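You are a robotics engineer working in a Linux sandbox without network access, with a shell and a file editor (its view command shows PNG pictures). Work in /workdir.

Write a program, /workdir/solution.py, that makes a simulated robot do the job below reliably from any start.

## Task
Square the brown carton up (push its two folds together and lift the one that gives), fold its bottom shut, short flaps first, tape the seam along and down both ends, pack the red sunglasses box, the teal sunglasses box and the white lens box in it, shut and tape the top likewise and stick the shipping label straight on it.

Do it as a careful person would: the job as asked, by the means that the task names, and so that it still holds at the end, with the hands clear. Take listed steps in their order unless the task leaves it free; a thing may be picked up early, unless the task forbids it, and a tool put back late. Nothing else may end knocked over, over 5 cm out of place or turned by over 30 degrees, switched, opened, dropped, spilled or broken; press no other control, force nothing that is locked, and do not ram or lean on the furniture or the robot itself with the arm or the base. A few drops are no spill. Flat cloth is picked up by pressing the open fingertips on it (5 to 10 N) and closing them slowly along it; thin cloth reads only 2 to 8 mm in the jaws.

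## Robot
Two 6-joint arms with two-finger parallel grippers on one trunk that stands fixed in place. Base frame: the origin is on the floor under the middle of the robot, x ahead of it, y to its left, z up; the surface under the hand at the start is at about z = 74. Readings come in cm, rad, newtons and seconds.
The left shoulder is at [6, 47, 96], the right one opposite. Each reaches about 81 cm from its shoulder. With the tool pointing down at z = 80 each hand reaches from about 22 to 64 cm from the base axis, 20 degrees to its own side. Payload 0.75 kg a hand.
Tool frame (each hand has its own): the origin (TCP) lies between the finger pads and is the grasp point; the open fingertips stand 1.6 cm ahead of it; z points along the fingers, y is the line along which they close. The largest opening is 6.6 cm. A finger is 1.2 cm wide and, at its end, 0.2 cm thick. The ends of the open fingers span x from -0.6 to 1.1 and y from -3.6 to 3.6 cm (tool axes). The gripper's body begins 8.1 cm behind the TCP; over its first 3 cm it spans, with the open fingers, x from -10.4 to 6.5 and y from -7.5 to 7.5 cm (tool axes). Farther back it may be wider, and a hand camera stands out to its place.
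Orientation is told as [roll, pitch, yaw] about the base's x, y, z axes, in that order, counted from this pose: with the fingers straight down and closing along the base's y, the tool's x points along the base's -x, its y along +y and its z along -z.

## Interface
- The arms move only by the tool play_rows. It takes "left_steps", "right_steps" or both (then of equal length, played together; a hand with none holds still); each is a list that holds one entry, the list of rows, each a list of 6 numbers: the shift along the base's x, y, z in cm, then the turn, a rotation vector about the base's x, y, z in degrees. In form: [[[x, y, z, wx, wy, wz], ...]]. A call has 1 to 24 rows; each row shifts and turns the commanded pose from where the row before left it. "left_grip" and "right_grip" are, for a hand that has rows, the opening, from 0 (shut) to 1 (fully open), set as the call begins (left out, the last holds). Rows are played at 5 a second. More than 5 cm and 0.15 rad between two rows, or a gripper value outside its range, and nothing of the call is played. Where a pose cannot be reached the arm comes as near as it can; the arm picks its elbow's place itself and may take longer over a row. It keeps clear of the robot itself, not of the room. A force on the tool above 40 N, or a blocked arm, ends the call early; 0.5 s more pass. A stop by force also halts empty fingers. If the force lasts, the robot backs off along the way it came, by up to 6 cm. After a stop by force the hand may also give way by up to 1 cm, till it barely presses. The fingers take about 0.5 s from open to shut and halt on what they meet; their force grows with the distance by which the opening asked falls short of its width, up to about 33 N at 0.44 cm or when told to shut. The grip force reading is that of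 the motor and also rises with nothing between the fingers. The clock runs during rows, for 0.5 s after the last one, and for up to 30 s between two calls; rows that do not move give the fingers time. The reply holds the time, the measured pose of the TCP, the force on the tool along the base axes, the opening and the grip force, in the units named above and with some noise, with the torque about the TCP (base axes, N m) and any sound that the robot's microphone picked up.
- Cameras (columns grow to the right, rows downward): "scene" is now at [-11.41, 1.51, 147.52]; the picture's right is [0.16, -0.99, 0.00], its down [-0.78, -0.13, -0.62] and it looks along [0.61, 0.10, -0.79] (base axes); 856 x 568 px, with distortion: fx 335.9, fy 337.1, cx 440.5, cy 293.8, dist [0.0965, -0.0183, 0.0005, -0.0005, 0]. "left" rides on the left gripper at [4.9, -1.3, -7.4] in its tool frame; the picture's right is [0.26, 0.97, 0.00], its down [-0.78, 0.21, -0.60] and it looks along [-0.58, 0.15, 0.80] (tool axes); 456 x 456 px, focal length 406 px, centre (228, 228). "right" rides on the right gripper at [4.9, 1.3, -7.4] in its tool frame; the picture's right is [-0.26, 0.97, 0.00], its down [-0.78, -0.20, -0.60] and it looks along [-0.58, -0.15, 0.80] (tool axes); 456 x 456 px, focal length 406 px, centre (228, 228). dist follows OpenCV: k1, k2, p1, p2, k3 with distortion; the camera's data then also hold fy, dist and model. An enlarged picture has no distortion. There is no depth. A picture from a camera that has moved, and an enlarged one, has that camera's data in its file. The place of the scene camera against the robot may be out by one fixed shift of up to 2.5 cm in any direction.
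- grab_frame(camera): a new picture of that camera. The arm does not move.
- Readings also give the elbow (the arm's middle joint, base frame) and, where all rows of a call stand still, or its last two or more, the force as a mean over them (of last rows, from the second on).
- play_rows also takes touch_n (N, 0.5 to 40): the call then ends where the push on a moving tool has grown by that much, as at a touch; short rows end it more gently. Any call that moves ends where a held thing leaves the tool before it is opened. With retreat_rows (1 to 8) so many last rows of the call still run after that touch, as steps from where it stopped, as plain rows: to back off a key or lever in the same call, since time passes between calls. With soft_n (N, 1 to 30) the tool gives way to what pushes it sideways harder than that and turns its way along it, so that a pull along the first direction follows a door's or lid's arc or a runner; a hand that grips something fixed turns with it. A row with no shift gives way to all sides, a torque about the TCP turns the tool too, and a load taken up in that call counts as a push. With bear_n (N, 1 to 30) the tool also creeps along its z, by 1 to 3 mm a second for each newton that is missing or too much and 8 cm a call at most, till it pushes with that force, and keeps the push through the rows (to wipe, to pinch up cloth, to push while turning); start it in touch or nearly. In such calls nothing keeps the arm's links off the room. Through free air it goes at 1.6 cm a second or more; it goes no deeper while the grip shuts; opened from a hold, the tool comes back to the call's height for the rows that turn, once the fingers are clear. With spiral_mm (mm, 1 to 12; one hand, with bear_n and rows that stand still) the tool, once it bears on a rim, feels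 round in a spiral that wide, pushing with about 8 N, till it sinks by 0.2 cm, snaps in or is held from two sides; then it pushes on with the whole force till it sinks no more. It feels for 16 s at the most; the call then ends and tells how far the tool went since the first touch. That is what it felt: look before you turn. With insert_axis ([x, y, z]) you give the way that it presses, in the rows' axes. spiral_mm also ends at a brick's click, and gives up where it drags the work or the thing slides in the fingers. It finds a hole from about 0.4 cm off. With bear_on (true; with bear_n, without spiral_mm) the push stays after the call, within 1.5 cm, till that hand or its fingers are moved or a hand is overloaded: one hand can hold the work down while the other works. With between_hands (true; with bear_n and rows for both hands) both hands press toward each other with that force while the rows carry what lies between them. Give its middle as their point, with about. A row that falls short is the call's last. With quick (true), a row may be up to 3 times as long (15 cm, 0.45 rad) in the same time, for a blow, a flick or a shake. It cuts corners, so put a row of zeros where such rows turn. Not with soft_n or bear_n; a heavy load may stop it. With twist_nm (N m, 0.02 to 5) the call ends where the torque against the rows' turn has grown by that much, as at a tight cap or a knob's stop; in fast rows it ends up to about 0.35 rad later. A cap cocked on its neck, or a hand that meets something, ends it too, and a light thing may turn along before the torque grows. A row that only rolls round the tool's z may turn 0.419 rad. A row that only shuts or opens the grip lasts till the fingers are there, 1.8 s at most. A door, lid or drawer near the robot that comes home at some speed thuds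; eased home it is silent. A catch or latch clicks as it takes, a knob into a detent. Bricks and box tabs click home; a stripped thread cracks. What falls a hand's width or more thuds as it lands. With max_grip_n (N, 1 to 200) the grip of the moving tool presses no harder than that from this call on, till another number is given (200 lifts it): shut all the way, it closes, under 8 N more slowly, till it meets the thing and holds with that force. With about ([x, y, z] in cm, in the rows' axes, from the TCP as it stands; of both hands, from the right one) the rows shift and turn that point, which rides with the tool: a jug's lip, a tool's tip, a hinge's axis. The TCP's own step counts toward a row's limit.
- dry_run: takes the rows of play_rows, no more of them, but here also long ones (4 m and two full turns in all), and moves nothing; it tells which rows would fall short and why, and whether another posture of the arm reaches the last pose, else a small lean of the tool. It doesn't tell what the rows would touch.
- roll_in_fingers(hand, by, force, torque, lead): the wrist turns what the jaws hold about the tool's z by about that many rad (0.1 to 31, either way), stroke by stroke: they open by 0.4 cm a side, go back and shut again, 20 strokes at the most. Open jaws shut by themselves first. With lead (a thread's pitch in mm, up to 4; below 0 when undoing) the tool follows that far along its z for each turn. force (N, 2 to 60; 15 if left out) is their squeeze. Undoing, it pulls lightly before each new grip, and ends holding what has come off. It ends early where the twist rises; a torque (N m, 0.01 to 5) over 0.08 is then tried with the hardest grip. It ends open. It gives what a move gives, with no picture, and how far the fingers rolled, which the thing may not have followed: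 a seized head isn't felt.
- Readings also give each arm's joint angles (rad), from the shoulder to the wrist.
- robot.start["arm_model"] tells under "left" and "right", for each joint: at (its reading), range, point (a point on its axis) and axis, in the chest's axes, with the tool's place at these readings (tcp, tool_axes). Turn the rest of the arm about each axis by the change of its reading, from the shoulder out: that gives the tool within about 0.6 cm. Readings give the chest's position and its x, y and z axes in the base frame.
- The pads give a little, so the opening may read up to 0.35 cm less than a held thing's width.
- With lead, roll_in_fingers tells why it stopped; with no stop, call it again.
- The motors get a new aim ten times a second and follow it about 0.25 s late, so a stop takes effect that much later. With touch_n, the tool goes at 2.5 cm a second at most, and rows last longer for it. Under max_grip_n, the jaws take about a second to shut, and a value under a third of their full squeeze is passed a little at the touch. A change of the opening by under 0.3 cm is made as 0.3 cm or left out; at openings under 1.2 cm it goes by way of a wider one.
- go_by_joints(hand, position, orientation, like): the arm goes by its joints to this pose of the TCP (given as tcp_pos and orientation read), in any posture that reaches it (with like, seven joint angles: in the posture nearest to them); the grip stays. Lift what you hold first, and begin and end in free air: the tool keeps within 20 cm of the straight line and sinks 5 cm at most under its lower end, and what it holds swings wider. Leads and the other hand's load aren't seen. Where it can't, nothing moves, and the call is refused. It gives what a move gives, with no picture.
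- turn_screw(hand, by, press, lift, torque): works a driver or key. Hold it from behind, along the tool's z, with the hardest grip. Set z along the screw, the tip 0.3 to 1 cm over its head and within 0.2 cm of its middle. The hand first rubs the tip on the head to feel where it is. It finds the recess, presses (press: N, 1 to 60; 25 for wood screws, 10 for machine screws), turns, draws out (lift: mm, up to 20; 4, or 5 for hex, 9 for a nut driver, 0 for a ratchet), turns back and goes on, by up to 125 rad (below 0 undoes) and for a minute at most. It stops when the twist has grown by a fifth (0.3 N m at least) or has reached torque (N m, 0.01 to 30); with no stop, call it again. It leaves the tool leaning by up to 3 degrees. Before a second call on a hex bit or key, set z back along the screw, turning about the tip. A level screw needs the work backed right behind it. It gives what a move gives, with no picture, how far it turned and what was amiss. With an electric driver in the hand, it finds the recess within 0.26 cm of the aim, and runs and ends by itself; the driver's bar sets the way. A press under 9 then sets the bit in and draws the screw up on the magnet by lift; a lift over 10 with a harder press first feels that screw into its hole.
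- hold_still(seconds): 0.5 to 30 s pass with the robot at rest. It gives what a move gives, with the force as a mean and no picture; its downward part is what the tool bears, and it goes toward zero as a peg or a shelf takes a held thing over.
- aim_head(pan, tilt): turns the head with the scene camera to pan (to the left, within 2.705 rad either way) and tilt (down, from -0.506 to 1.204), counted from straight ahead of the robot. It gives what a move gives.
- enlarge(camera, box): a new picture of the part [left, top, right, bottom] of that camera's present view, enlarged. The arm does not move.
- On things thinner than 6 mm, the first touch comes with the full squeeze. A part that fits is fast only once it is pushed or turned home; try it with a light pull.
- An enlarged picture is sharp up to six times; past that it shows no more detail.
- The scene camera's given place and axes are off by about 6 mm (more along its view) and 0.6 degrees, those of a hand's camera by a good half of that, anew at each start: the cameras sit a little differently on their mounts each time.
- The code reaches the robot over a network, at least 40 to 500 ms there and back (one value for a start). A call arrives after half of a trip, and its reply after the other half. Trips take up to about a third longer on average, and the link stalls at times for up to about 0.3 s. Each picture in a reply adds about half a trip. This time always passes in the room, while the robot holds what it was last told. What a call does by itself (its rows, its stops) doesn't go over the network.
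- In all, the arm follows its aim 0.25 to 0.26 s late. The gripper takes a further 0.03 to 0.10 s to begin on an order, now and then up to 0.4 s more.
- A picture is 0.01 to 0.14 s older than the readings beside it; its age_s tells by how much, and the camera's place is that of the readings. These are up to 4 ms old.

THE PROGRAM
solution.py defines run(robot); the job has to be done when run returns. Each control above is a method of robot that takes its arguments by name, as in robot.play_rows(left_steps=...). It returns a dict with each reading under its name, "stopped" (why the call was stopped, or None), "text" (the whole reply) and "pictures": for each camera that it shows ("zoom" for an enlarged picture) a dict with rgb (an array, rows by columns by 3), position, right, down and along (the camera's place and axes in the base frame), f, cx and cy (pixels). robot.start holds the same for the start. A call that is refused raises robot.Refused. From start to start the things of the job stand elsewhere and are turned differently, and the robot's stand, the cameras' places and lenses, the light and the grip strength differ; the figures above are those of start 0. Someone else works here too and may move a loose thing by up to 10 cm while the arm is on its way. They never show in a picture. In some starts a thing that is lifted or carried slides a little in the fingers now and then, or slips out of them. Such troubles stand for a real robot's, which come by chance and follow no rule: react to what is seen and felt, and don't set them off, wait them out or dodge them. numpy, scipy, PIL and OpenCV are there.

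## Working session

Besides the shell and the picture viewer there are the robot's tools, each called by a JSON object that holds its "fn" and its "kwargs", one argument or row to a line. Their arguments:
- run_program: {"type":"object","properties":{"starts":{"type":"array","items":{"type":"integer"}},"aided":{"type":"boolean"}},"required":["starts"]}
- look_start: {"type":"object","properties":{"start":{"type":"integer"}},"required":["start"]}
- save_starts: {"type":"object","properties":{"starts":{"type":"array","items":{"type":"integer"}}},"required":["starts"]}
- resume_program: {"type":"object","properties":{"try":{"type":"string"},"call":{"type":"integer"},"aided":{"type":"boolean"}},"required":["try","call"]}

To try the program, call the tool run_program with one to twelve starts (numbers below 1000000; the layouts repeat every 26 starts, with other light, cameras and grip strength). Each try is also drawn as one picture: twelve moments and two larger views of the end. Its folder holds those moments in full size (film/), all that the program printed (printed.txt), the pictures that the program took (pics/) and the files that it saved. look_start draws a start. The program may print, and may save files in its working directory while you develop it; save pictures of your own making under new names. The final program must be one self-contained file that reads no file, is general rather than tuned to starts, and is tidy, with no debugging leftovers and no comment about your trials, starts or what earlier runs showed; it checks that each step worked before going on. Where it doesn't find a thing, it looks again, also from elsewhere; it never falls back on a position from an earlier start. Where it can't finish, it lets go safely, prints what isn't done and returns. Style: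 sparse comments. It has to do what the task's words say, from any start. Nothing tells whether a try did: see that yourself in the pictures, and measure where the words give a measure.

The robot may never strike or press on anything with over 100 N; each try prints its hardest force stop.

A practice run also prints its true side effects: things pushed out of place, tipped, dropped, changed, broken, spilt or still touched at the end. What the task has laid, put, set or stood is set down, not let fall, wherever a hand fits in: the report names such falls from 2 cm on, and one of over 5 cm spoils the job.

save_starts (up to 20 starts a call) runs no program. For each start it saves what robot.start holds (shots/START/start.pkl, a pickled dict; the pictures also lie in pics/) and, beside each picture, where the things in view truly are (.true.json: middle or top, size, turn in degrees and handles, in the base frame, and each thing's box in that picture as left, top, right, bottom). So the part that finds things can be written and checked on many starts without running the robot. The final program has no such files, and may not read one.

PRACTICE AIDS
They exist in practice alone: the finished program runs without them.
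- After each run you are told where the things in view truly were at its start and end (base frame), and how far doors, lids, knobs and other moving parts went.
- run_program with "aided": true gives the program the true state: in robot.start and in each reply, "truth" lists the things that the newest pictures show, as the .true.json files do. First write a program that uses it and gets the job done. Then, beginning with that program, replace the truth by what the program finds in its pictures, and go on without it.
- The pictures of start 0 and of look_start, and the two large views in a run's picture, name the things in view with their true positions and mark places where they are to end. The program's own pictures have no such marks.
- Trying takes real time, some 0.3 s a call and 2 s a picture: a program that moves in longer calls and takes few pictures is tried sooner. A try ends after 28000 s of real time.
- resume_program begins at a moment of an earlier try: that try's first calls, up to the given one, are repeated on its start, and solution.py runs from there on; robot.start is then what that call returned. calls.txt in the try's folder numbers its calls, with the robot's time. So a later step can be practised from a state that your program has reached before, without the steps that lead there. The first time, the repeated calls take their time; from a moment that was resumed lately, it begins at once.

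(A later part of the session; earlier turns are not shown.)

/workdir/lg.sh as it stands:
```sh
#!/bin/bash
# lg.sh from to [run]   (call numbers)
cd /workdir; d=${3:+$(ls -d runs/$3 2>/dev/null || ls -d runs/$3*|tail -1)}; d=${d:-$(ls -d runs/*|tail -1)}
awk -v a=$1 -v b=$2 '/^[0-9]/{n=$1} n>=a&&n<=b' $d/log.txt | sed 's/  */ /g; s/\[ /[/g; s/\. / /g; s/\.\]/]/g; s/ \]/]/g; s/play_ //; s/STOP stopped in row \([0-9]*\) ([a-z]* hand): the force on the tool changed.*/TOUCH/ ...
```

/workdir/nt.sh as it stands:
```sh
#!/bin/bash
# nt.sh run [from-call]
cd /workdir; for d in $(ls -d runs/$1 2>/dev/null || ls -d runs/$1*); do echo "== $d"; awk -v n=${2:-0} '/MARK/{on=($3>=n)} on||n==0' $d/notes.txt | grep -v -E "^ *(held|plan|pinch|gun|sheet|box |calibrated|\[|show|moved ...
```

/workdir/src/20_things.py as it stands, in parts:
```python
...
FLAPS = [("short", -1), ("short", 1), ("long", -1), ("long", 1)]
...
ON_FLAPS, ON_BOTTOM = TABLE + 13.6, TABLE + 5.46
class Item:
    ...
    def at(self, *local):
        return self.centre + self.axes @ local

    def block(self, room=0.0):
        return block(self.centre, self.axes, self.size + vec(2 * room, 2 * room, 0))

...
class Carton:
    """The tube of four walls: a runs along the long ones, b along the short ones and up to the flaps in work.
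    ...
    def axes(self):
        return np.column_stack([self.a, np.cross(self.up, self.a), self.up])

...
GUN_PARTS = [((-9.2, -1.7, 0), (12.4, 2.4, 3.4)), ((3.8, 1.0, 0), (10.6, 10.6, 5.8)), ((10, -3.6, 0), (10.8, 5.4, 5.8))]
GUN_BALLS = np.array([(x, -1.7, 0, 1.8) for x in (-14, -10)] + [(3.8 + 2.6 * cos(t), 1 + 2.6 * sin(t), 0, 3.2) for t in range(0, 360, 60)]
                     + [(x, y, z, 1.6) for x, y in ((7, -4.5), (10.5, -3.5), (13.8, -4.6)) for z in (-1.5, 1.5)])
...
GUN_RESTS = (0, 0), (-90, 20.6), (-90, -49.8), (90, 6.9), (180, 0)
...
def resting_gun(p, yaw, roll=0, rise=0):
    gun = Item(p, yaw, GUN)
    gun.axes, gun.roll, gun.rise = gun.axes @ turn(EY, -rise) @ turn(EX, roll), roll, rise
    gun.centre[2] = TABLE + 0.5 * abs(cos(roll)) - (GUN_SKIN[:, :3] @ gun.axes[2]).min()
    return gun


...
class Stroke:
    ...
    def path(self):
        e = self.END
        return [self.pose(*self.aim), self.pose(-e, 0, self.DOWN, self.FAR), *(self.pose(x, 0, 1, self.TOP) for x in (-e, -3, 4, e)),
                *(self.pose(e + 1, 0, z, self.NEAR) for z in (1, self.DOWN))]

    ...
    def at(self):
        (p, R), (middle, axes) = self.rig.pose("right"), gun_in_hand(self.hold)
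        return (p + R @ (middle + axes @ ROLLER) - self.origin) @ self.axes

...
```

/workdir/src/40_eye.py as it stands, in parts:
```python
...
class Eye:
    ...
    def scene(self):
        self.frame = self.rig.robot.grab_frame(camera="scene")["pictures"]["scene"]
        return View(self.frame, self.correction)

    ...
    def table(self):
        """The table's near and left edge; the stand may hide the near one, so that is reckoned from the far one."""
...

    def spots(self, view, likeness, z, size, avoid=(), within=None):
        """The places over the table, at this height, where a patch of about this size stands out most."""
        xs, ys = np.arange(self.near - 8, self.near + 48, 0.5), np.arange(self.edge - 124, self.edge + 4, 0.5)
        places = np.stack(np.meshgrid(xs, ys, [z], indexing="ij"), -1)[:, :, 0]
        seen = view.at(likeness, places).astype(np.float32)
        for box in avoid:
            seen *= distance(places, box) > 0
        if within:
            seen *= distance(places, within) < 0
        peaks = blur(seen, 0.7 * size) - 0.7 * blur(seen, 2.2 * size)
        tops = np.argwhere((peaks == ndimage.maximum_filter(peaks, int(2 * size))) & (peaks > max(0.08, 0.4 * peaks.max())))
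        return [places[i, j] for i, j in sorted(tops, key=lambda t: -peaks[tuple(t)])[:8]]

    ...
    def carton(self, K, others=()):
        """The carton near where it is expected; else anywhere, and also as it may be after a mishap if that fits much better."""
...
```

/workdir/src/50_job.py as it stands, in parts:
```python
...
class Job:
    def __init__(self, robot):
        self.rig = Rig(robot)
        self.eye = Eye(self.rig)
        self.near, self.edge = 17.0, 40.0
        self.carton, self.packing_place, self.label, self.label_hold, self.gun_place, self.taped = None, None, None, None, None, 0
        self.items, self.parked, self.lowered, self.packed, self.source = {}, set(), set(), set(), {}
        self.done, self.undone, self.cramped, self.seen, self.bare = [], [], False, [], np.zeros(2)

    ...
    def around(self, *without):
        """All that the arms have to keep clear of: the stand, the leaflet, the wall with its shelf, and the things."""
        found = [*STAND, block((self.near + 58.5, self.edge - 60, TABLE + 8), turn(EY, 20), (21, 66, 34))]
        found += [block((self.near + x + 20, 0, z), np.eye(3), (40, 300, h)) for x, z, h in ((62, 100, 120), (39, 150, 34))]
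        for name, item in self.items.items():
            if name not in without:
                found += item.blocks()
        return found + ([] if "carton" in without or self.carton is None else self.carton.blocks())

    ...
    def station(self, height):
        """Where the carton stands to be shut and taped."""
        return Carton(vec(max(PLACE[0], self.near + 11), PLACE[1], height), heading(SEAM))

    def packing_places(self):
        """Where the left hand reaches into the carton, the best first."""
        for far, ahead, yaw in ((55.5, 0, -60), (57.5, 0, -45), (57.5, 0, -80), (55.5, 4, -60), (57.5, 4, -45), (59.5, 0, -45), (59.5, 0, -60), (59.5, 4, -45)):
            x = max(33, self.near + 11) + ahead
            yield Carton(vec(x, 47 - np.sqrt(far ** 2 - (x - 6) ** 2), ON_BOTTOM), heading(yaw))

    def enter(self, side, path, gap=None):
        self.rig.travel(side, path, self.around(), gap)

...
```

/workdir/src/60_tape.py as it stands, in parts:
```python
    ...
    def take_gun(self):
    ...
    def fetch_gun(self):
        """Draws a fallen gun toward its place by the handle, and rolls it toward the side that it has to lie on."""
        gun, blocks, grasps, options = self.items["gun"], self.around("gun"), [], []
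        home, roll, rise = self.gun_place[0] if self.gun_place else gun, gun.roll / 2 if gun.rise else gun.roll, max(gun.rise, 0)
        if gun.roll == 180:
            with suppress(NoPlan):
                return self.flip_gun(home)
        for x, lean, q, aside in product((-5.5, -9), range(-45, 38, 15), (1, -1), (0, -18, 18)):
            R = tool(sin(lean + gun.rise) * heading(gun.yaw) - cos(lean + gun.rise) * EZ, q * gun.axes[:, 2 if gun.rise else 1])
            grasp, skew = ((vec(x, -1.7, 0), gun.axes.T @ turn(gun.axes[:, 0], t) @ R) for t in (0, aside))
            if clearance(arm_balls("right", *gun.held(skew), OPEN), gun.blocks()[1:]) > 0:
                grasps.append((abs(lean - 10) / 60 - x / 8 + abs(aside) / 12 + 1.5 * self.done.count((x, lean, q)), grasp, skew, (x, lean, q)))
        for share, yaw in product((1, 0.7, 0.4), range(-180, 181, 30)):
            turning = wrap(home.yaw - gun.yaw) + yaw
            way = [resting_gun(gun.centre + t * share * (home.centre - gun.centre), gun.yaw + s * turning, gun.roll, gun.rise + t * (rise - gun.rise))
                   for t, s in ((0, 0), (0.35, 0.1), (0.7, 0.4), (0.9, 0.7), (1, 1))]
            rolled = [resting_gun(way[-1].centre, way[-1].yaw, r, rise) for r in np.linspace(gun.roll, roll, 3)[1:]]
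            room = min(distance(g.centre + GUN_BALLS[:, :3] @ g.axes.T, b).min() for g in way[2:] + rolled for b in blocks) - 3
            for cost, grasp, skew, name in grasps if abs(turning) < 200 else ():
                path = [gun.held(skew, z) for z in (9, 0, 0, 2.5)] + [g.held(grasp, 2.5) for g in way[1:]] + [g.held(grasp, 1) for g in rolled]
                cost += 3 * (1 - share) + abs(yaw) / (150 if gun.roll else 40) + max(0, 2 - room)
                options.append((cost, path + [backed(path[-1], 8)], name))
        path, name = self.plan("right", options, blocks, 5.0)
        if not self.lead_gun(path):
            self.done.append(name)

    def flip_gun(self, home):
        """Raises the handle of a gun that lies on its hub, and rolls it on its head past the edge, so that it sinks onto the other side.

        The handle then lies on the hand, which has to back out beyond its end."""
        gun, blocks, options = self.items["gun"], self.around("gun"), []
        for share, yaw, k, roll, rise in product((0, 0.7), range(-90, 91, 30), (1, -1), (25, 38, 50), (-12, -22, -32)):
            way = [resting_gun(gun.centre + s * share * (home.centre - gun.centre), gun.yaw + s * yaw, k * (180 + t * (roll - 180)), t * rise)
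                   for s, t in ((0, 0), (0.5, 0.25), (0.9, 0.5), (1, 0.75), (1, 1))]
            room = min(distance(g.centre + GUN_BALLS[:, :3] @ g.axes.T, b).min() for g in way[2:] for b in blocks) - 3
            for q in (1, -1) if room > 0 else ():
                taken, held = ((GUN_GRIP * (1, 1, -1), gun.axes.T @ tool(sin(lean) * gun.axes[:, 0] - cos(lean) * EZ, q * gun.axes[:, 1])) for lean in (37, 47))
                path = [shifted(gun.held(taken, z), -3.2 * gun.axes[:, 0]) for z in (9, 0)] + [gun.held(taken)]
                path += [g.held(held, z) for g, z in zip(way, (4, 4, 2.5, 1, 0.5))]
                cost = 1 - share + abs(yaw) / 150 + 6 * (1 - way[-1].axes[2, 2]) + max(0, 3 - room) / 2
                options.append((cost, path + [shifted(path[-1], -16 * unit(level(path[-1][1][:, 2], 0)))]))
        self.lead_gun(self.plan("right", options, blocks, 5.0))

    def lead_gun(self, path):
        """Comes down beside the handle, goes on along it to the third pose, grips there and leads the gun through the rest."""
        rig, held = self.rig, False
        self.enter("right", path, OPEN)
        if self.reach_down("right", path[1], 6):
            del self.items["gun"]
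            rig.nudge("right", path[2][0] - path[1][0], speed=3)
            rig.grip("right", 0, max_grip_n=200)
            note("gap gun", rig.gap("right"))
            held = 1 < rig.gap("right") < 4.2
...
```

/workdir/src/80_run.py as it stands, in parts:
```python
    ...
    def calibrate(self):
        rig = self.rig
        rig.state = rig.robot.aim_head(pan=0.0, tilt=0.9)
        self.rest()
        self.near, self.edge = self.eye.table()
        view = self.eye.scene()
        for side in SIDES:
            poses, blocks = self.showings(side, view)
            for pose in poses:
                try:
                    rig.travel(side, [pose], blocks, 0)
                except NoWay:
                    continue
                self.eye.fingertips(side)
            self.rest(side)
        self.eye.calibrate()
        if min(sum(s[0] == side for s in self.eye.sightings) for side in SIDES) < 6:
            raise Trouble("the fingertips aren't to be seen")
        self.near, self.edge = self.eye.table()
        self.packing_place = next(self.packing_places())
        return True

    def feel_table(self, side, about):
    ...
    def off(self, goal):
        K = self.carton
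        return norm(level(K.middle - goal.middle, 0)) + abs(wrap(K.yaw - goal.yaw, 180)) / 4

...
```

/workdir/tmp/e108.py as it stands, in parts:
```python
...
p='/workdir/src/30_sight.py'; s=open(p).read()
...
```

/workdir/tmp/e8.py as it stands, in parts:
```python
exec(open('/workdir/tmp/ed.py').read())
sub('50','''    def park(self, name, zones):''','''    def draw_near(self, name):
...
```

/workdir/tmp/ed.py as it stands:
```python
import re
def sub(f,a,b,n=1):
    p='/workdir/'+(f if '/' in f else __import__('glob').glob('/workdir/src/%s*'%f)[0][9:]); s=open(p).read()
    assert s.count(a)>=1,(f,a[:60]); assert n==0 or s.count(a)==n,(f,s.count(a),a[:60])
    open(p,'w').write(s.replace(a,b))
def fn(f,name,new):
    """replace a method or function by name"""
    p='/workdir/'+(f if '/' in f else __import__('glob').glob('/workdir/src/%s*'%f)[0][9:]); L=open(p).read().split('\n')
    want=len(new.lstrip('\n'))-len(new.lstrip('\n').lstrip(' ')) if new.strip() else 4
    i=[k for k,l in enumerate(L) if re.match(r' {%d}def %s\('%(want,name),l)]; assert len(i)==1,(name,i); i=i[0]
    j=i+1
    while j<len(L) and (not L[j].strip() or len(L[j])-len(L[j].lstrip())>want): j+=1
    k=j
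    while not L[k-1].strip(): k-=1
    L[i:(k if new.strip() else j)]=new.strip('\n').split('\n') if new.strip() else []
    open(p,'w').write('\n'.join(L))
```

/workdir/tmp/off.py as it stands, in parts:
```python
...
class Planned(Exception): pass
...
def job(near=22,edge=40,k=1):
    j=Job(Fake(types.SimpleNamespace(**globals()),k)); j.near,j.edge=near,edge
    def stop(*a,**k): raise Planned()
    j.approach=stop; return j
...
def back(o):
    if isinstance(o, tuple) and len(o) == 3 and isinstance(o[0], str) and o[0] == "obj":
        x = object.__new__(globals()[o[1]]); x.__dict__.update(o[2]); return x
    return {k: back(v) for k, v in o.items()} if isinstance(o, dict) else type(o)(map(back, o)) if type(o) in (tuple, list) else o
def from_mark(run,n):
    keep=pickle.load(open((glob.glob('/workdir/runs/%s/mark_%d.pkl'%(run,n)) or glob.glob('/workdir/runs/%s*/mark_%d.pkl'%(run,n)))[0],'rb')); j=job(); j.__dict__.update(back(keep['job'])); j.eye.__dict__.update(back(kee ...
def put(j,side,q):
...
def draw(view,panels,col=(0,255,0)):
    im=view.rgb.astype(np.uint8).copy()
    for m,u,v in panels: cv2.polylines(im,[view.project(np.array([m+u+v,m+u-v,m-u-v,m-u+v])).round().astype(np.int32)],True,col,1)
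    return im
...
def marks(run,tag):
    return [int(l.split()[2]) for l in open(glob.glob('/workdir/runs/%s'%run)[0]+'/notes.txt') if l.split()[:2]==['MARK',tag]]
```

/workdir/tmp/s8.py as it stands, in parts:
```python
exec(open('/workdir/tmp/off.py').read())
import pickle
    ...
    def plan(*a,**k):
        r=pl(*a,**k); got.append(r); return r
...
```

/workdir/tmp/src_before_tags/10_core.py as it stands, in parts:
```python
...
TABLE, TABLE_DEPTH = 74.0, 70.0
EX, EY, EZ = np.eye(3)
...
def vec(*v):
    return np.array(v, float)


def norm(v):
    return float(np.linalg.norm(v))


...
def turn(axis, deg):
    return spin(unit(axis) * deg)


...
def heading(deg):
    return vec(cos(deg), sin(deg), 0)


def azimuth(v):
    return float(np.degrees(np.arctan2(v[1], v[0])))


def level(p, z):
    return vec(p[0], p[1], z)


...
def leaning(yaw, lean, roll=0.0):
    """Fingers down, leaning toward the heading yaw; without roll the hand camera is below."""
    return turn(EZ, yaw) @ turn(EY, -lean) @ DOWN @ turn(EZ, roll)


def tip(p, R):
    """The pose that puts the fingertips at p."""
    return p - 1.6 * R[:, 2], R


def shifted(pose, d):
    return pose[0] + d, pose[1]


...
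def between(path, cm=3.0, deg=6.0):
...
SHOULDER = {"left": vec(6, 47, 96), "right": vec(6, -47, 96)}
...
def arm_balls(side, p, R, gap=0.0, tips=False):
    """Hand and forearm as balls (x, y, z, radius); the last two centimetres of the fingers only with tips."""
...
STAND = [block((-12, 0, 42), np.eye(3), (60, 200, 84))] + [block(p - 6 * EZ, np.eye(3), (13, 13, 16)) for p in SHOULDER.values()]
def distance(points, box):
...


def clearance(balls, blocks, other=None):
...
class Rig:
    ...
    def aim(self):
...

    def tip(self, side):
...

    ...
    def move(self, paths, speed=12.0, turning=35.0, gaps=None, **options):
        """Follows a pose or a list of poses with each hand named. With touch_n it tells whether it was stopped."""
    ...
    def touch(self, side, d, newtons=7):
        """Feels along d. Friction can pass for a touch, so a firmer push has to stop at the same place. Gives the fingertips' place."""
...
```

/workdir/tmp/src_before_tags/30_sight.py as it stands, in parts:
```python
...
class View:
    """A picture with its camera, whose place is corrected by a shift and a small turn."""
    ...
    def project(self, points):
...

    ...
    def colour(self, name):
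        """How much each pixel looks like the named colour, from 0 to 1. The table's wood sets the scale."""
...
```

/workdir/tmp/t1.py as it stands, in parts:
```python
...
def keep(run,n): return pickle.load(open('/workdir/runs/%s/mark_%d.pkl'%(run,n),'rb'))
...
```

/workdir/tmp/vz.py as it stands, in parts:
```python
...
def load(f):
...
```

```bash
cd /workdir && sed -n 112,175p src/20_things.py; grep -n "def colour" -A32 src/30_sight.py
```

```text
GUN, GUN_HANDLE, GUN_HUB = (30.7, 12.5, 5.8), (12.2, 2.3, 3.2), 3.6
GUN_PARTS = [((-9.2, -1.7, 0), (12.4, 2.4, 3.4)), ((3.8, 1.0, 0), (10.6, 10.6, 5.8)), ((10, -3.6, 0), (10.8, 5.4, 5.8))]
GUN_BALLS = np.array([(x, -1.7, 0, 1.8) for x in (-14, -10)] + [(3.8 + 2.6 * cos(t), 1 + 2.6 * sin(t), 0, 3.2) for t in range(0, 360, 60)]
                     + [(x, y, z, 1.6) for x, y in ((7, -4.5), (10.5, -3.5), (13.8, -4.6)) for z in (-1.5, 1.5)])
ROLLER, ROLLER_RADIUS = vec(14.2, -5.1, 0), 1.3

# The gun's head sinks in the fingers until its handle rests against the hand.
GUN_GRIP, GUN_TAKEN, GUN_HELD = vec(-4.2, -1.7, -0.5), leaning(0, 37, 180), leaning(0, 49, 180)
GUN_HOLD = vec(-0.8, -0.3, -2, 0)


def gun_skin():
    """Spots on the gun: place, normal times area, and 1 for the orange tape or 0 for red."""
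    spots = [(*(vec(x, -1.7, 0) + k * out + t * along), *(k * area * unit(out)), 0) for x in np.linspace(-14.7, -3.7, 10) for k, t in product((-1, 1), repeat=2)
             for out, along, area in ((1.15 * EY, 0.9 * EZ, 2.0), (1.6 * EZ, 0.65 * EY, 1.4))]
    spots += [(-15.3, -1.7, z, -3.6, 0, 0, 0) for z in (-0.8, 0.8)]
    for middle, radius, count in ((vec(3.8, 1, 0), 5.35, 24), (ROLLER, ROLLER_RADIUS, 6)):
        spots += [(*(middle + radius * heading(t) + z * EZ), *(2.2 * heading(t)), 1) for t in range(0, 360, 360 // count) for z in (-1.8, 0, 1.8)]
    for k, (radius, count, area, tape) in product((1, -1), ((4.7, 24, 1.9, 1), (3.1, 12, 2.5, 0), (1.4, 6, 2.3, 0))):
        spots += [(*(vec(3.8, 1, 2.4 * k) + radius * heading(t)), 0, 0, k * area, tape) for t in range(0, 360, 360 // count)]
    return np.array(spots)


# The ways in which the gun comes to rest: its roll about the handle, and the rise of its head.
GUN_RESTS = (0, 0), (-90, 20.6), (-90, -49.8), (90, 6.9), (180, 0)
GUN_SKIN, GUN_SURE = gun_skin(), 70


def resting_gun(p, yaw, roll=0, rise=0):
    gun = Item(p, yaw, GUN)
    gun.axes, gun.roll, gun.rise = gun.axes @ turn(EY, -rise) @ turn(EX, roll), roll, rise
    gun.centre[2] = TABLE + 0.5 * abs(cos(roll)) - (GUN_SKIN[:, :3] @ gun.axes[2]).min()
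    return gun


def gun_blocks(centre, axes):
    return [block(centre + axes @ at, axes, size) for at, size in GUN_PARTS]


def gun_in_hand(holds):
    """The gun's middle and axes in the tool's. A hold gives its slip along and across the handle, its swing, and how far it pries the jaws."""
    along, across, swing, pry = np.transpose(holds)
    axes = GUN_HELD.T @ Rotation.from_rotvec(np.radians(np.stack([-0.72 * pry, swing, pry], -1))).as_matrix()
    return -np.einsum("...ij,...j->...i", axes, GUN_GRIP + np.stack([along, 0.15 + 0.02 * pry, across], -1)), axes


class Stroke:
    """Leads the gun's roller along a seam by sight: x runs along the seam from its middle, y across it and z up.

    The rise is the gun's angle to the table. On the top it stands right over its roller; at the ends it gives in the jaws like a spring."""
    END = Carton.LONG + Carton.BOARD + ROLLER_RADIUS
    FAR, TOP, NEAR, DOWN = 100, 80, 30, -5.8

    def __init__(self, eye, carton):
        self.eye, self.rig = eye, eye.rig
        self.hold, self.aim = GUN_HOLD, vec(-self.END - 3, 0, 5, self.FAR)
        self.lay_on(carton)

    def lay_on(self, carton):
        way = carton.a * np.sign(carton.a @ heading(SEAM))
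        self.origin, self.axes = carton.top, np.column_stack([way, np.cross(EZ, way), EZ])

65:    def colour(self, name):
66-        """How much each pixel looks like the named colour, from 0 to 1. The table's wood sets the scale."""
67-        r, g, b = np.log(blur(self.rgb, 0.7) + 4).transpose(2, 0, 1)
68-        x, y = r - g, g - b
69-        wooden = ramp(x, -0.05, 0.03) * ramp(x, 0.55, 0.45) * ramp(y, 0.12, 0.2) * ramp(y, 0.75, 0.6)
70-        light = g - percentile(g, wooden > 0.9, 80)
71-        table = (wooden > 0.9) & (r < np.log(252)) & (light > -0.4)
72-        if name == "brown":
73-            hue = blur(x / np.maximum(x + y, 0.1), 1.5)
74-            card = wooden * np.maximum(ramp(hue - percentile(hue, table, 25), 0.005, 0.04), ramp(light, -0.3, -0.9))
75-            return np.maximum(card, 0.7 * self.colour("orange"))
76-        if name == "white":
77-            return ramp(x + y - percentile(x + y, table, 60), -0.33, -0.42) * ramp(x, -0.25, -0.12) * ramp(light, -0.3, -0.05)
78-        if name == "pale":
79-            return ramp((x + y) / max(0.2, percentile(x + y, table, 60)), 0.55, 0.35) * ramp(light, -0.1, 0.1)
80-        if name == "reddish":
81-            return ramp(x - np.maximum(y, 0), 0, 0.2) * ramp(x, 0.4, 0.6)
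82-        return {"red": ramp(x - np.maximum(y, 0), 0.25, 0.45), "teal": ramp(x, -0.1, -0.3) * ramp(y, -0.3, -0.2),
83-                "orange": ramp(y, 0.62, 0.85) * ramp(x - y, 0.1, -0.1),
84-                "black": ramp(light, -0.5, -0.9) * ramp(np.abs(x) + np.abs(y), 0.75, 0.55)}[name]
85-
86-    def edges(self, length):
87-        """For twelve directions, how sharp an edge of this length runs through each pixel."""
88-        log = np.log(self.rgb + 12)
89-        layers = blur(np.dstack([log.mean(2), 0.7 * (log[..., 0] - log[..., 2])]), 0.9)
90-        gx, gy = (cv2.Sobel(layers, cv2.CV_32F, k, 1 - k, scale=1 / 8) for k in (1, 0))
91-        n = int(length / 2) + 1
92-        v, u = np.mgrid[-n:n + 1, -n:n + 1]
93-        steep = []
94-        for t in range(0, 180, 15):
95-            line = np.exp(-((u * cos(t) + v * sin(t)) / (0.7 * n)) ** 2 - ((v * cos(t) - u * sin(t)) / 0.7) ** 2)
96-            across = (gy * cos(t) - gx * sin(t)).astype(np.float32)
97-            steep.append(np.abs(cv2.filter2D(across, -1, line / line.sum())).max(2))
```

```bash
cd /workdir && python3 - <<'E'
exec(open('/workdir/tmp/ed.py').read())
sub('40','''    def spots(self, view,''','''    def leaflet(self):
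        """The leaflet's middle along the table, and the width that covers it with room for doubt."""
        view, ys = self.scene(), np.arange(self.edge - 105, self.edge - 15, 0.5)
        face = np.array([[(self.near + 45 + 0.36 * z, y, TABLE + z) for z in range(2, 13)] for y in ys])
        pale = ndimage.uniform_filter1d((view.at(view.colour("pale"), face) > 0.5).mean(1), 84, mode="constant")
        return (ys[int(np.argmax(pale))], 50) if pale.max() > 0.4 else (self.edge - 60, 68)

    def spots(self, view,''')
sub('50','''        self.near, self.edge = 17.0, 40.0
''','''        self.near, self.edge, self.leaflet = 17.0, 40.0, (-20.0, 90.0)
''')
sub('50','''        found = [*STAND, block((self.near + 58.5, self.edge - 60, TABLE + 8), turn(EY, 20), (21, 66, 34))]
''','''        found = [*STAND, block((self.near + 58.5, self.leaflet[0], TABLE + 8), turn(EY, 20), (21, self.leaflet[1], 34))]
''')
sub('80','''        self.packing_place = next(self.packing_places())
        return True
''','''        self.leaflet, self.packing_place = self.eye.leaflet(), next(self.packing_places())
        return True
''')
sub('../tmp/off','j.near,j.edge=near,edge','j.near,j.edge=near,edge; j.leaflet=(edge-60,66)') if False else None
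s=open('/workdir/tmp/off.py').read()
s=s.replace("j.near,j.edge=near,edge\n","j.near,j.edge=near,edge; j.leaflet=(edge-60,66)\n").replace("j.eye.__dict__.update(back(keep['eye'])); return j","j.eye.__dict__.update(back(keep['eye'])); j.leaflet=keep['job'].get('leaflet',(j.edge-60,66)); return j")
open('/workdir/tmp/off.py','w').write(s)
E
cat > tmp/l1.py <<'E'
exec(open('/workdir/tmp/off.py').read())
import os
ims=[]
for d in sorted(glob.glob('/workdir/runs/10[58]_*')+glob.glob('/workdir/runs/110_*')):
    run=os.path.basename(d)
    try: j=from_mark(run,marks(run,'prepare')[0])
    except Exception: continue
    fs=sorted(glob.glob(d+'/pics/*scene.png'),key=lambda f:int(os.path.basename(f).split('_')[0]))
    f=fs[min(3,len(fs)-1)]; p=json.load(open(f[:-4]+'.json')); p['rgb']=cv2.imread(f)[:,:,::-1].copy(); v=View(p,j.eye.correction)
    j.eye.scene=lambda:v
    y,w=j.eye.leaflet()
    ys = np.arange(j.edge - 105, j.edge - 15, 0.5); face = np.array([[(j.near + 45 + 0.36 * z, y, TABLE + z) for z in range(2, 13)] for y in ys])
    sc=ndimage.uniform_filter1d((v.at(v.colour("pale"), face) > 0.5).mean(1), 84, mode="constant").max()
    print(run[-2:],round(y,1),w,round(y-j.edge),round(sc,2),end=' | ')
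    im=draw(v,[(vec(j.near+45+0.36*10,y,TABLE+10),vec(0,w/2,0),vec(3.6,0,10))]); c=v.project(vec(j.near+48,j.edge-60,82)).astype(int)
    x0,y0=max(0,c[0]-150),max(0,c[1]-50); ims.append(cv2.resize(im[y0:y0+110,x0:x0+300],(300,110)))
ims+=[np.zeros_like(ims[0])]*(-len(ims)%5)
cv2.imwrite('/workdir/tmp/m.png',np.vstack([np.hstack(ims[i:i+5]) for i in range(0,len(ims),5)])[:,:,::-1])
E
python3 tmp/l1.py
```

```text
25 -23.0 50 -68 0.59 | 26 -17.5 50 -68 0.72 | 27 -28.0 50 -68 0.65 | 29 -23.2 50 -58 0.7 | 34 -36.2 50 -67 0.69 | 36 -27.2 50 -63 0.68 | 41 -9.2 50 -60 0.63 | 42 -32.5 50 -58 0.65 | 45 -12.0 50 -53 0.68 | 47 -20.5 50 -56 0.66 | 49 -19.0 50 -60 0.68 | 54 -32.0 50 -68 0.71 | 60 -36.8 50 -68 0.65 | 61 -16.2 50 -56 0.7 | 62 -26.8 50 -63 0.65 | 63 -24.8 50 -60 0.63 | 64 -19.0 50 -50 0.68 | 65 -28.2 50 -58 0.69 | 66 -10.8 50 -56 0.61 | 67 -10.0 50 -60 0.61 | 68 -32.5 50 -58 0.66 | 69 -4.0 50 -50 0.69 | 70 -3.2 50 -54 0.6 | 71 -13.2 50 -54 0.66 | 72 -7.5 50 -48 0.7 | 73 -18.5 50 -54 0.59 | 74 -32.8 50 -68 0.64 | 75 -19.0 50 -60 0.66 | 76 -24.2 50 -60 0.6 | 77 -23.0 50 -66 0.49 | 78 -17.5 50 -68 0.69 | 79 -27.8 50 -68 0.65 | 80 -32.0 50 -68 0.7 | 81 -23.5 50 -58 0.69 | 82 -18.5 50 -50 0.71 | 83 -13.8 50 -60 0.63 | 
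```

View /workdir/tmp/m.png

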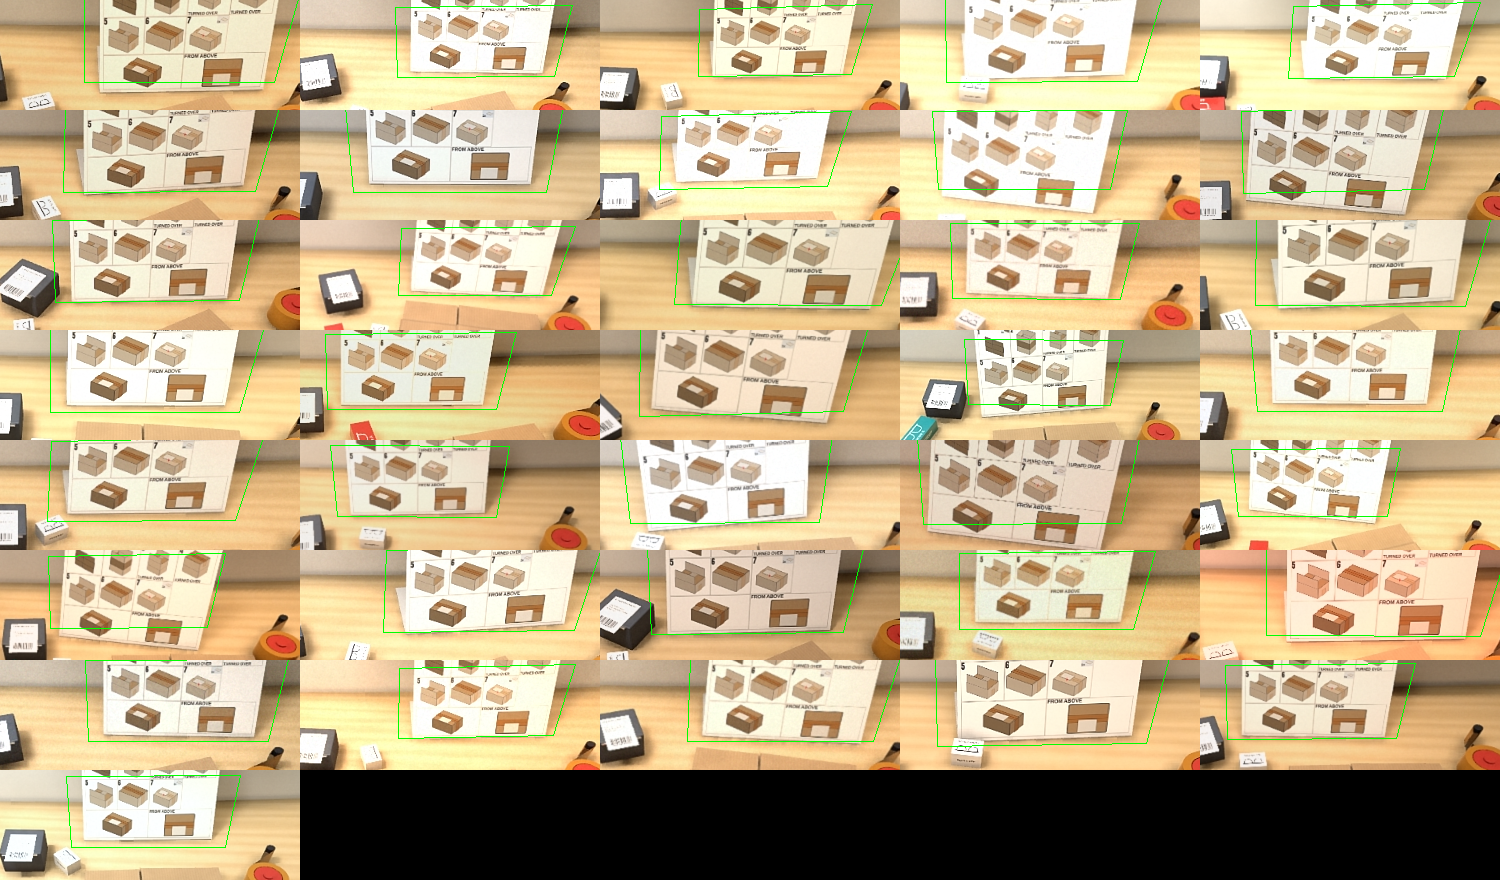

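```bash
cd /workdir && python3 - <<'E'
exec(open('/workdir/tmp/ed.py').read())
sub('40','return (ys[int(np.argmax(pale))], 50) if pale.max() > 0.4','return (ys[int(np.argmax(pale))], 48) if pale.max() > 0.3')
sub('60','''        path, name = self.plan("right", options, blocks, 5.0)
        if not self.lead_gun(path):
            self.done.append(name)
''','''        try:
            path, name = self.plan("right", options, blocks, 5.0)
        except NoPlan:
            return self.rake_gun()
        if not self.lead_gun(path):
            self.done.append(name)

    def rake_gun(self):
        """Hooks the fingertips behind the roll of a gun whose handle can't be had, and draws it toward the open table."""
        gun, blocks, options = self.items["gun"], self.around("gun"), []
        roll, body = gun.at(*GUN_PARTS[1][0]), gun.centre + GUN_BALLS[:, :3] @ gun.axes.T
        wanted = level(vec(self.near + 24, self.edge - 92, 0) - gun.centre, 0)
        for yaw, far in product(range(0, 360, 20), (10, 6)):
            way = heading(yaw)
            room = min(distance(body + t * far * way, b).min() for t in (0.5, 1) for b in blocks) - 3
            behind = (level(roll, roll[2] + 2.5 if gun.rise else TABLE + 1.8) - d * way for d in np.arange(4, 14))
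            start = next((p for p in behind if min(distance(p, b) for b in gun.blocks()) > 1.8), None)
            if start is None or room < -2:
                continue
            for lean, about in product((0, 15, 30, 45), range(0, 360, 90)):
                R = leaning(azimuth(start - SHOULDER["right"]), lean, about)
                path = [tip(p, R) for p in (start + 12 * EZ, start, start + (far + 2) * way, start + far * way + 12 * EZ)]
                if min(clearance(arm_balls("right", *pose, 2.5, True), gun.blocks()) for pose in between(path[:2])) > 0:
                    options.append((norm(wanted - far * way) / 3 - norm(wanted) / 3 + max(0, 1 - room) + lean / 80, path))
        path = self.plan("right", options, blocks, 2.5)
        self.enter("right", path, 2.5)
        self.rig.move({"right": shifted(path[1], 7 * EZ)}, speed=8)
        self.rig.touch("right", -6.5 * EZ)
        self.rig.move({"right": [shifted(self.rig.aim["right"], q[0] - path[1][0]) for q in path[2:]]}, speed=4)
''')
E
cat > tmp/g17.py <<'E'
exec(open('/workdir/tmp/off.py').read())
import collections
seed=int(sys.argv[1]); rng=np.random.default_rng(seed); tally=collections.Counter(); t0=time.time()
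def stop(*a,**k): raise Planned()
n=0
while n<int(sys.argv[2]):
    near,edge=rng.choice([20,20.5,25,26,30]),rng.uniform(28,50)
    j=job(near,edge); j.leaflet=(edge-rng.uniform(48,68),48); j.enter=stop
    W=j.station(rng.choice([ON_FLAPS,ON_BOTTOM])); j.carton=Carton(W.middle,W.a,EZ,90,dict(zip(FLAPS,(86.,86.,55.,55.))))
    home=resting_gun((near+26,edge-92+rng.uniform(-4,4)),rng.uniform(0,20)); j.gun_place=(home,None)
    rest=GUN_RESTS[rng.choice(5,p=[.25,.25,.1,.15,.25])]
    g=resting_gun((rng.uniform(near+12,near+44),rng.uniform(max(-68,edge-114),-30)),rng.uniform(-180,180),*rest)
    B=g.centre+GUN_BALLS[:,:3]@g.axes.T
    if min((distance(B,b)-GUN_BALLS[:,3]).min() for b in j.carton.blocks()+[block((near+58.5,j.leaflet[0],82),turn(EY,20),(21,42,34))])<0: continue
    n+=1; j.items={'gun':g}; how=[]
    for nm in ('flip_gun','rake_gun'):
        def wrapm(f,nm=nm):
            def h(*a): how.append(nm); return f(*a)
            return h
        setattr(j,nm,wrapm(getattr(j,nm)))
    try:
        try: j.take_gun()
        except NoPlan: how.append('fetch'); j.fetch_gun()
    except Planned: r=(how or ['take'])[-1] if how[-1:]!=['flip_gun'] else 'flip/fetch'
    except NoPlan: r='NONE'; print(near,round(edge),round(j.leaflet[0]),g.centre,round(g.yaw),rest,j.carton.middle)
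    tally[r]+=1
print(tally,time.time()-t0)
E
(python3 tmp/g17.py 1 70 > tmp/a.txt &  python3 tmp/g17.py 2 70 > tmp/b.txt; wait; cat tmp/a.txt tmp/b.txt)
```

```text
Counter({'fetch': 34, 'flip/fetch': 20, 'take': 13, 'rake_gun': 3}) 48.56699991226196
Counter({'fetch': 36, 'flip/fetch': 16, 'take': 11, 'rake_gun': 7}) 67.81591534614563
```

```bash
cd /workdir
for s in 72 74 75 76 79 80 81 83; do grep -A7 "SLIDE" runs/110_start$s/notes.txt | grep "SLIDE\|LOOK" | sed 's/| truth.*//' | cut -c1-64 | tr -s ' ' | tr '\n' ';' | cut -c1-260; echo; done; grep -n "blocked" runs/110_start76/log.txt | cut -c1-200; cat b.sh; grep -n "def run" -A22 dev/log.py
```

```text
 SLIDE to [ 41. -12.8 79.46] 133.0; LOOK 874 z79 [ 37.8 -15.5 -46.7 90. 86.5 86.5 52.1 53.2; SLIDE to [ 38.5 -15.8 79.46] 142.0; LOOK 893 z79 [ 38.2 -15.7 -38.3 90. 85.3 87.7 52.7 52.9;

 SLIDE to [ 41. -12.8 79.46] 133.0; LOOK 998 z79 [ 38. -15.6 -47.1 90. 85.8 85.5 50.2 53.9; SLIDE to [ 38.5 -15.8 79.46] 142.0; LOOK 1017 z79 [ 38. -16.5 -38.4 90. 85.8 89.2 51.4 56.;

 SLIDE to [ 41. -12.8 79.46] 133.0; LOOK 924 z79 [ 39.6 -14. -45.2 90. 85.1 85.1 53.3 53. ; SLIDE to [ 38.5 -15.8 79.46] 142.0; LOOK 942 z79 [ 38.9 -15.1 -39. 90. 85.5 86.3 53.3 52.8;

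 SLIDE to [ 41. -12.8 79.46] 133.0; LOOK 1082 z79 [ 38.4 -14.7 -46.2 90. 85.1 86.3 55.3 52.; SLIDE to [ 38.5 -15.8 79.46] 142.0; LOOK 1101 z79 [ 38.5 -15.6 -40.1 90. 87. 87.3 53.8 54.;

 SLIDE to [ 41. -12.8 79.46] 133.0; LOOK 957 z79 [ 38.5 -15.1 -44.7 90. 83.4 85.8 53.8 54.2; SLIDE to [ 38.5 -15.8 79.46] 142.0; LOOK 976 z79 [ 38.3 -15.7 -36.3 90. 85. 85.9 51.3 54.9;

 SLIDE to [ 41. -12.8 79.46] 133.0; LOOK 938 z79 [ 36.9 -16. -44.5 90. 85.2 89.9 52.8 54.2; SLIDE to [ 38.5 -15.8 79.46] 142.0; LOOK 957 z79 [ 37.6 -16.3 -36.2 90. 84.7 85.4 53.3 53.6;

 SLIDE to [ 41. -12.8 79.46] 133.0; LOOK 887 z79 [ 38.5 -14.8 -47.6 90. 85. 86.2 52.6 54.6; SLIDE to [ 38.5 -15.8 79.46] 142.0; LOOK 906 z79 [ 38.2 -15.8 -40.3 90. 85.4 90.9 54.7 54. ;

 SLIDE to [ 43.25 -12.8 79.46] 133.0; LOOK 886 z79 [ 40.3 -15.4 -48. 90. 84.7 90. 56.8 54.3; SLIDE to [ 40.75 -15.8 79.46] 142.0; LOOK 905 z79 [ 39.9 -16.4 -40.1 90. 85. 85.6 55. 52.2;

523:505 play_  R d[ 1.2 -1.5  1. ] tip[ 44.1 -16.3 110.2] F[ 4. -3. -2.] g2.6 STOP stopped in row 9 (right hand): the arm was blocked; the commanded pose is now the measured one 
#!/bin/bash
# b.sh [-r run mark] files...
cd /workdir
if [ "$1" = "-r" ]; then f=$(ls -d runs/$2*|tail -1)/mark_$3.pkl; shift 3; fi
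cat src/[0-9]*.py $@ > solution.py
if [ -n "$f" ]; then echo "STATE = '$(base64 -w0 $f)'" >> solution.py; python3 -c "import pickle;print('resume','$f'.split('/')[1],pickle.load(open('$f','rb'))['n'])"; fi
python3 -m py_compile solution.py
97:def run(robot):
98-    import time
99-    j = resumed(robot) if "STATE" in globals() and robot.start["clock"] > 1 else Job(Logged(robot))
100-    steps, persist = j.steps()[getattr(j, "stage", 0):LAST + 1], j.persist
101-    Job.steps = lambda self: steps
102-    count = iter(range(getattr(j, "stage", 0), 99))
103-
104-    def staged(self, step, rounds):
105-        self.stage = next(count)
106-        return persist(step, rounds)
107-    Job.persist = staged
108-    print("UNDONE", j.work(), "cpu", round(time.process_time()))
```

```bash
cd /workdir && for s in 72 74 75 76 79 80 81 83; do grep "SLIDE\|LOOK" runs/110_start$s/notes.txt | grep -B1 -A1 SLIDE | sed 's/| truth.*//' | tr -s ' ' | awk '/LOOK/{printf "(%s %s %s) ",$5,$6,$7} /SLIDE/{printf "-> "}'; echo; done; W=150 ./lg.sh 880 886 110_start81 | cut -c1-150;  W=150 ./lg.sh 495 512 110_start76 | grep -v enlar | cut -c1-130; python3 tmp/pp.py 3 500 110.81:866 110.81:880 110.81:887
```

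```text
(36.9 -14.9 -42.1) -> (37.8 -15.5 -46.7) -> (38.2 -15.7 -38.3) 
(37.3 -14.9 -42.3) -> (38. -15.6 -47.1) -> (38. -16.5 -38.4) 
(38.2 -13.5 -41.8) -> (39.6 -14. -45.2) -> (38.9 -15.1 -39.) 
(37.5 -14.3 -38.9) -> (38.4 -14.7 -46.2) -> (38.5 -15.6 -40.1) 
(36.6 -13.9 -41.6) -> (38.5 -15.1 -44.7) -> (38.3 -15.7 -36.3) 
(35.7 -15. -39.7) -> (36.9 -16. -44.5) -> (37.6 -16.3 -36.2) 
(37. -13.8 -46.) -> (38.5 -14.8 -47.6) -> (38.2 -15.8 -40.3) 
(40. -15.1 -44.2) -> (40.3 -15.4 -48.) -> (39.9 -16.4 -40.1) 
880 L d[0.3 -0.4 -0] tip[28.8 -4.3 80.8] F[-10 13 0] g6.6 R d[-0.4 0.4 0] tip[45.7 -23.2 80.2] F[11 -7 -1] g6.6 
881 L d[4 1.1 -0] tip[32.6 -3.2 80.9] F[-9 12 1] g6.6 R d[3.8 0.9 0] tip[49.5 -22.1 81.3] F[4 -9 0] g6.6 
882 L d[-3 3.3 -0] tip[30.9 0.1 79.9] F[3 -5 -1] g6.6 R d[3.1 -3.3 -0] tip[51.7 -23.9 81.3] F[-4 -1 1] g6.6 
883 L d[-2.2 2.1 7] tip[28.8 2.2 86.8] F[1 0 -2] g6.6 R d[2.1 -2.1 7] tip[53.5 -26.1 86] F[1 -0 -3] g6.6 
884 L d[-2 49.6 17.3] tip[26.5 51.5 106.1] F[3 0 1] g6.6 
885 R d[-26.1 -25.1 17.5] tip[28.9 -52 105.7] F[3 0 1] g6.6 
886 R d[-1.1 -0.4 0.1] tip[27.7 -52.5 105.8] F[2 -0 1] g6.6 
495 R d[-0.1 -0.2 -1.9] tip[46.5 -18.2 113.2] F[3 2 -0] g2.2 
497 R d[0.9 1.1 -1.4] tip[47 -17.7 112.5] F[-2 -3 -5] g2.2 
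499 R d[-0.2 -0.5 -0.4] tip[47.2 -18 112] F[4 0 1] g2.2 
501 R d[-3.1 2 -0.6] tip[45.2 -16.9 110.3] F[10 -2 -3] g2.3 
503 R d[-3 2.7 -1.6] tip[42.7 -14.7 109.4] F[14 -4 -1] g2.6 
505 R d[1.2 -1.5 1] tip[44.1 -16.3 110.2] F[4 -3 -2] g2.6 STOP stopped in row 9 (right hand): the arm was blocked
506 {left_grip: 0.77} L d[0 -0 0] tip[29.7 -9.3 93.2] F[-2 0 2] g5.0 
507 R d[-0.1 0.1 8] tip[43.5 -15.9 117.7] F[-4 -3 -7] g2.2 
508 R d[6.2 -15.7 -1.8] tip[50.5 -31.5 115] F[6 0 -1] g2.2 
509 R d[-2.1 -16.1 -9] tip[48 -48 106.2] F[4 -1 -2] g2.2 
510 R d[-8.5 -11.7 -9.8] tip[39 -60 97.7] F[1 -2 -3] g2.2 
511 R d[-0.3 -0.3 -6.8] tip[38.6 -60.2 91.4] F[0 -1 -2] g2.2 
512 go_by {hand: right} R d[0 0 0] tip[39.2 -60.3 90.3] F[1 -1 -2] g2.2 
```

```bash
cd /workdir; W=150 ./nt.sh 108_start66 1180 | cut -c1-130 | head -24
```

```text
== runs/108_start66
@1188 LOOK 1192 z79 [41.5 -12.5 -47 90 0.4 -0.4 0.9 -1.8] | truth None None {}
 pair 1.99
@1206 LOOK 1210 z79 [40.9 -12.6 -48 90 0.3 -4.3 2 -1.8] | truth None None {}
 pair 1.99
@1225 LOOK 1230 z79 [40.5 -15.4 -37.5 90 2.5 -3.5 0.9 -1.7] | truth None None {}
 pair 1.09
@1240 LOOK 1244 z79 [39.9 -15.2 -38.9 90 51.6 52.5 2.9 -2.5] | truth None None {}
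 pair 1.39
@1255 LOOK 1259 z79 [39.8 -15 -39.2 90 73.2 75 1.4 -2.1] | truth None None {}
 left -1 0.1 1.86 0.5087518980240193
 left 1 2.0 1.6 0.7616008908736376
 right -1 -6.46 -1.62 0.4149458395585044
 right 1 -12.34 -5.77 0.3528052489955875
@1279 LOOK 1284 z79 [38.8 -14.9 -41.3 90 83.4 88.1 1.6 40.4] | truth None None {}
 left -1 2.0 1.88 0.740758576840006
 right -1 2.0 -0.91 0.4149458395585044
@1301 LOOK 1306 z79 [38.4 -14.9 -45.2 90 86.6 91.2 42.8 42] | truth None None {}
 pair 2.0
@1315 LOOK 1319 z79 [38.4 -14.8 -45.1 90 84.8 85.6 50.6 54.9] | truth None None {}
@1319 LOOK 1322 z79 [38.4 -14.8 -45.1 90 84.4 84.9 52.1 53.3] | truth None None {}
 tape [0 0 0 0 0 0 0 0 0 0 0 0] [0 0 0] [0 0 0]
 pair 1.8
@1341 LOOK 1346 z79 [78.9 -7.8 -80.8 90 90.6 66.9 51.4 49.8] | truth None None {}
```

```bash
cd /workdir && W=150 ./lg.sh 1328 1341 108_start66 | cut -c1-150; python3 tmp/pp.py 3 500 108.66:1322 108.66:1336 108.66:1346
```

```text
1328 R d[20.7 24.5 -20.5] tip[46.6 -27.1 86.1] F[-4 -1 0] g6.6 
1329 enlar {camera: scene} 
1330 L d[2 -2.2 -4.1] tip[28 -6.2 84] F[-2 4 2] g6.6 R d[-2.3 2.1 -3.9] tip[44.9 -25.1 82.6] F[2 -0 1] g6.6 
1331 L d[0.3 -0.6 0.8] tip[28.3 -6.8 84.6] F[-1 3 1] g6.6 
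1332 R d[0.1 0.1 0.4] tip[44.8 -25 82.4] F[2 -2 -1] g6.6 
1333 L d[1.1 -1.1 0] tip[29.4 -7.9 84.7] F[-3 6 3] g6.6 R d[-1.1 1 0] tip[43.8 -24.1 82] F[7 -4 1] g6.6 
1334 L d[0.4 -0.4 0] tip[29.5 -8.1 84.7] F[-9 20 8] g6.6 R d[-0.4 0.3 0] tip[43.8 -24.3 82] F[10 -10 1] g6.5 
1335 L d[0.4 -0.4 0] tip[29.7 -8.4 84.7] F[-15 28 13] g6.6 R d[-0.4 0.3 0] tip[44 -24.6 82] F[15 -16 2] g6.5 
1336 L d[0.1 0 2.5] tip[29.9 -8.4 84.9] F[-2 4 -3] g6.6 R d[0 -0 2.5] tip[43.1 -23.4 83.9] F[5 -1 -3] g6.6 
1337 L d[1.9 -2.1 0.1] tip[32.1 -10.7 87.3] F[-2 4 1] g6.6 R d[3.9 -0.2 -0.1] tip[46.7 -23.5 85] F[-4 -2 1] g6.6 
1338 L d[-0 -0 -2.5] tip[32.4 -11.2 87] F[-2 6 14] g6.5 R d[-0 0 -2.5] tip[46.7 -23.6 82.6] F[-2 -2 1] g6.6 
1339 L d[-3.6 2.8 -0] tip[29.7 -8.6 86.5] F[3 -2 12] g6.4 R d[3.7 -2.7 -0] tip[50.1 -25.8 82.4] F[-5 -1 1] g6.6 
1340 enlar {camera: scene} 
1341 L d[-2.2 1.9 7.1] tip[26.5 -5.7 89.4] F[1 0 -4] g6.6 R d[2.6 -1.8 6.9] tip[52.5 -27.5 87.1] F[0 1 -1] g6.6 
MARK tape
```

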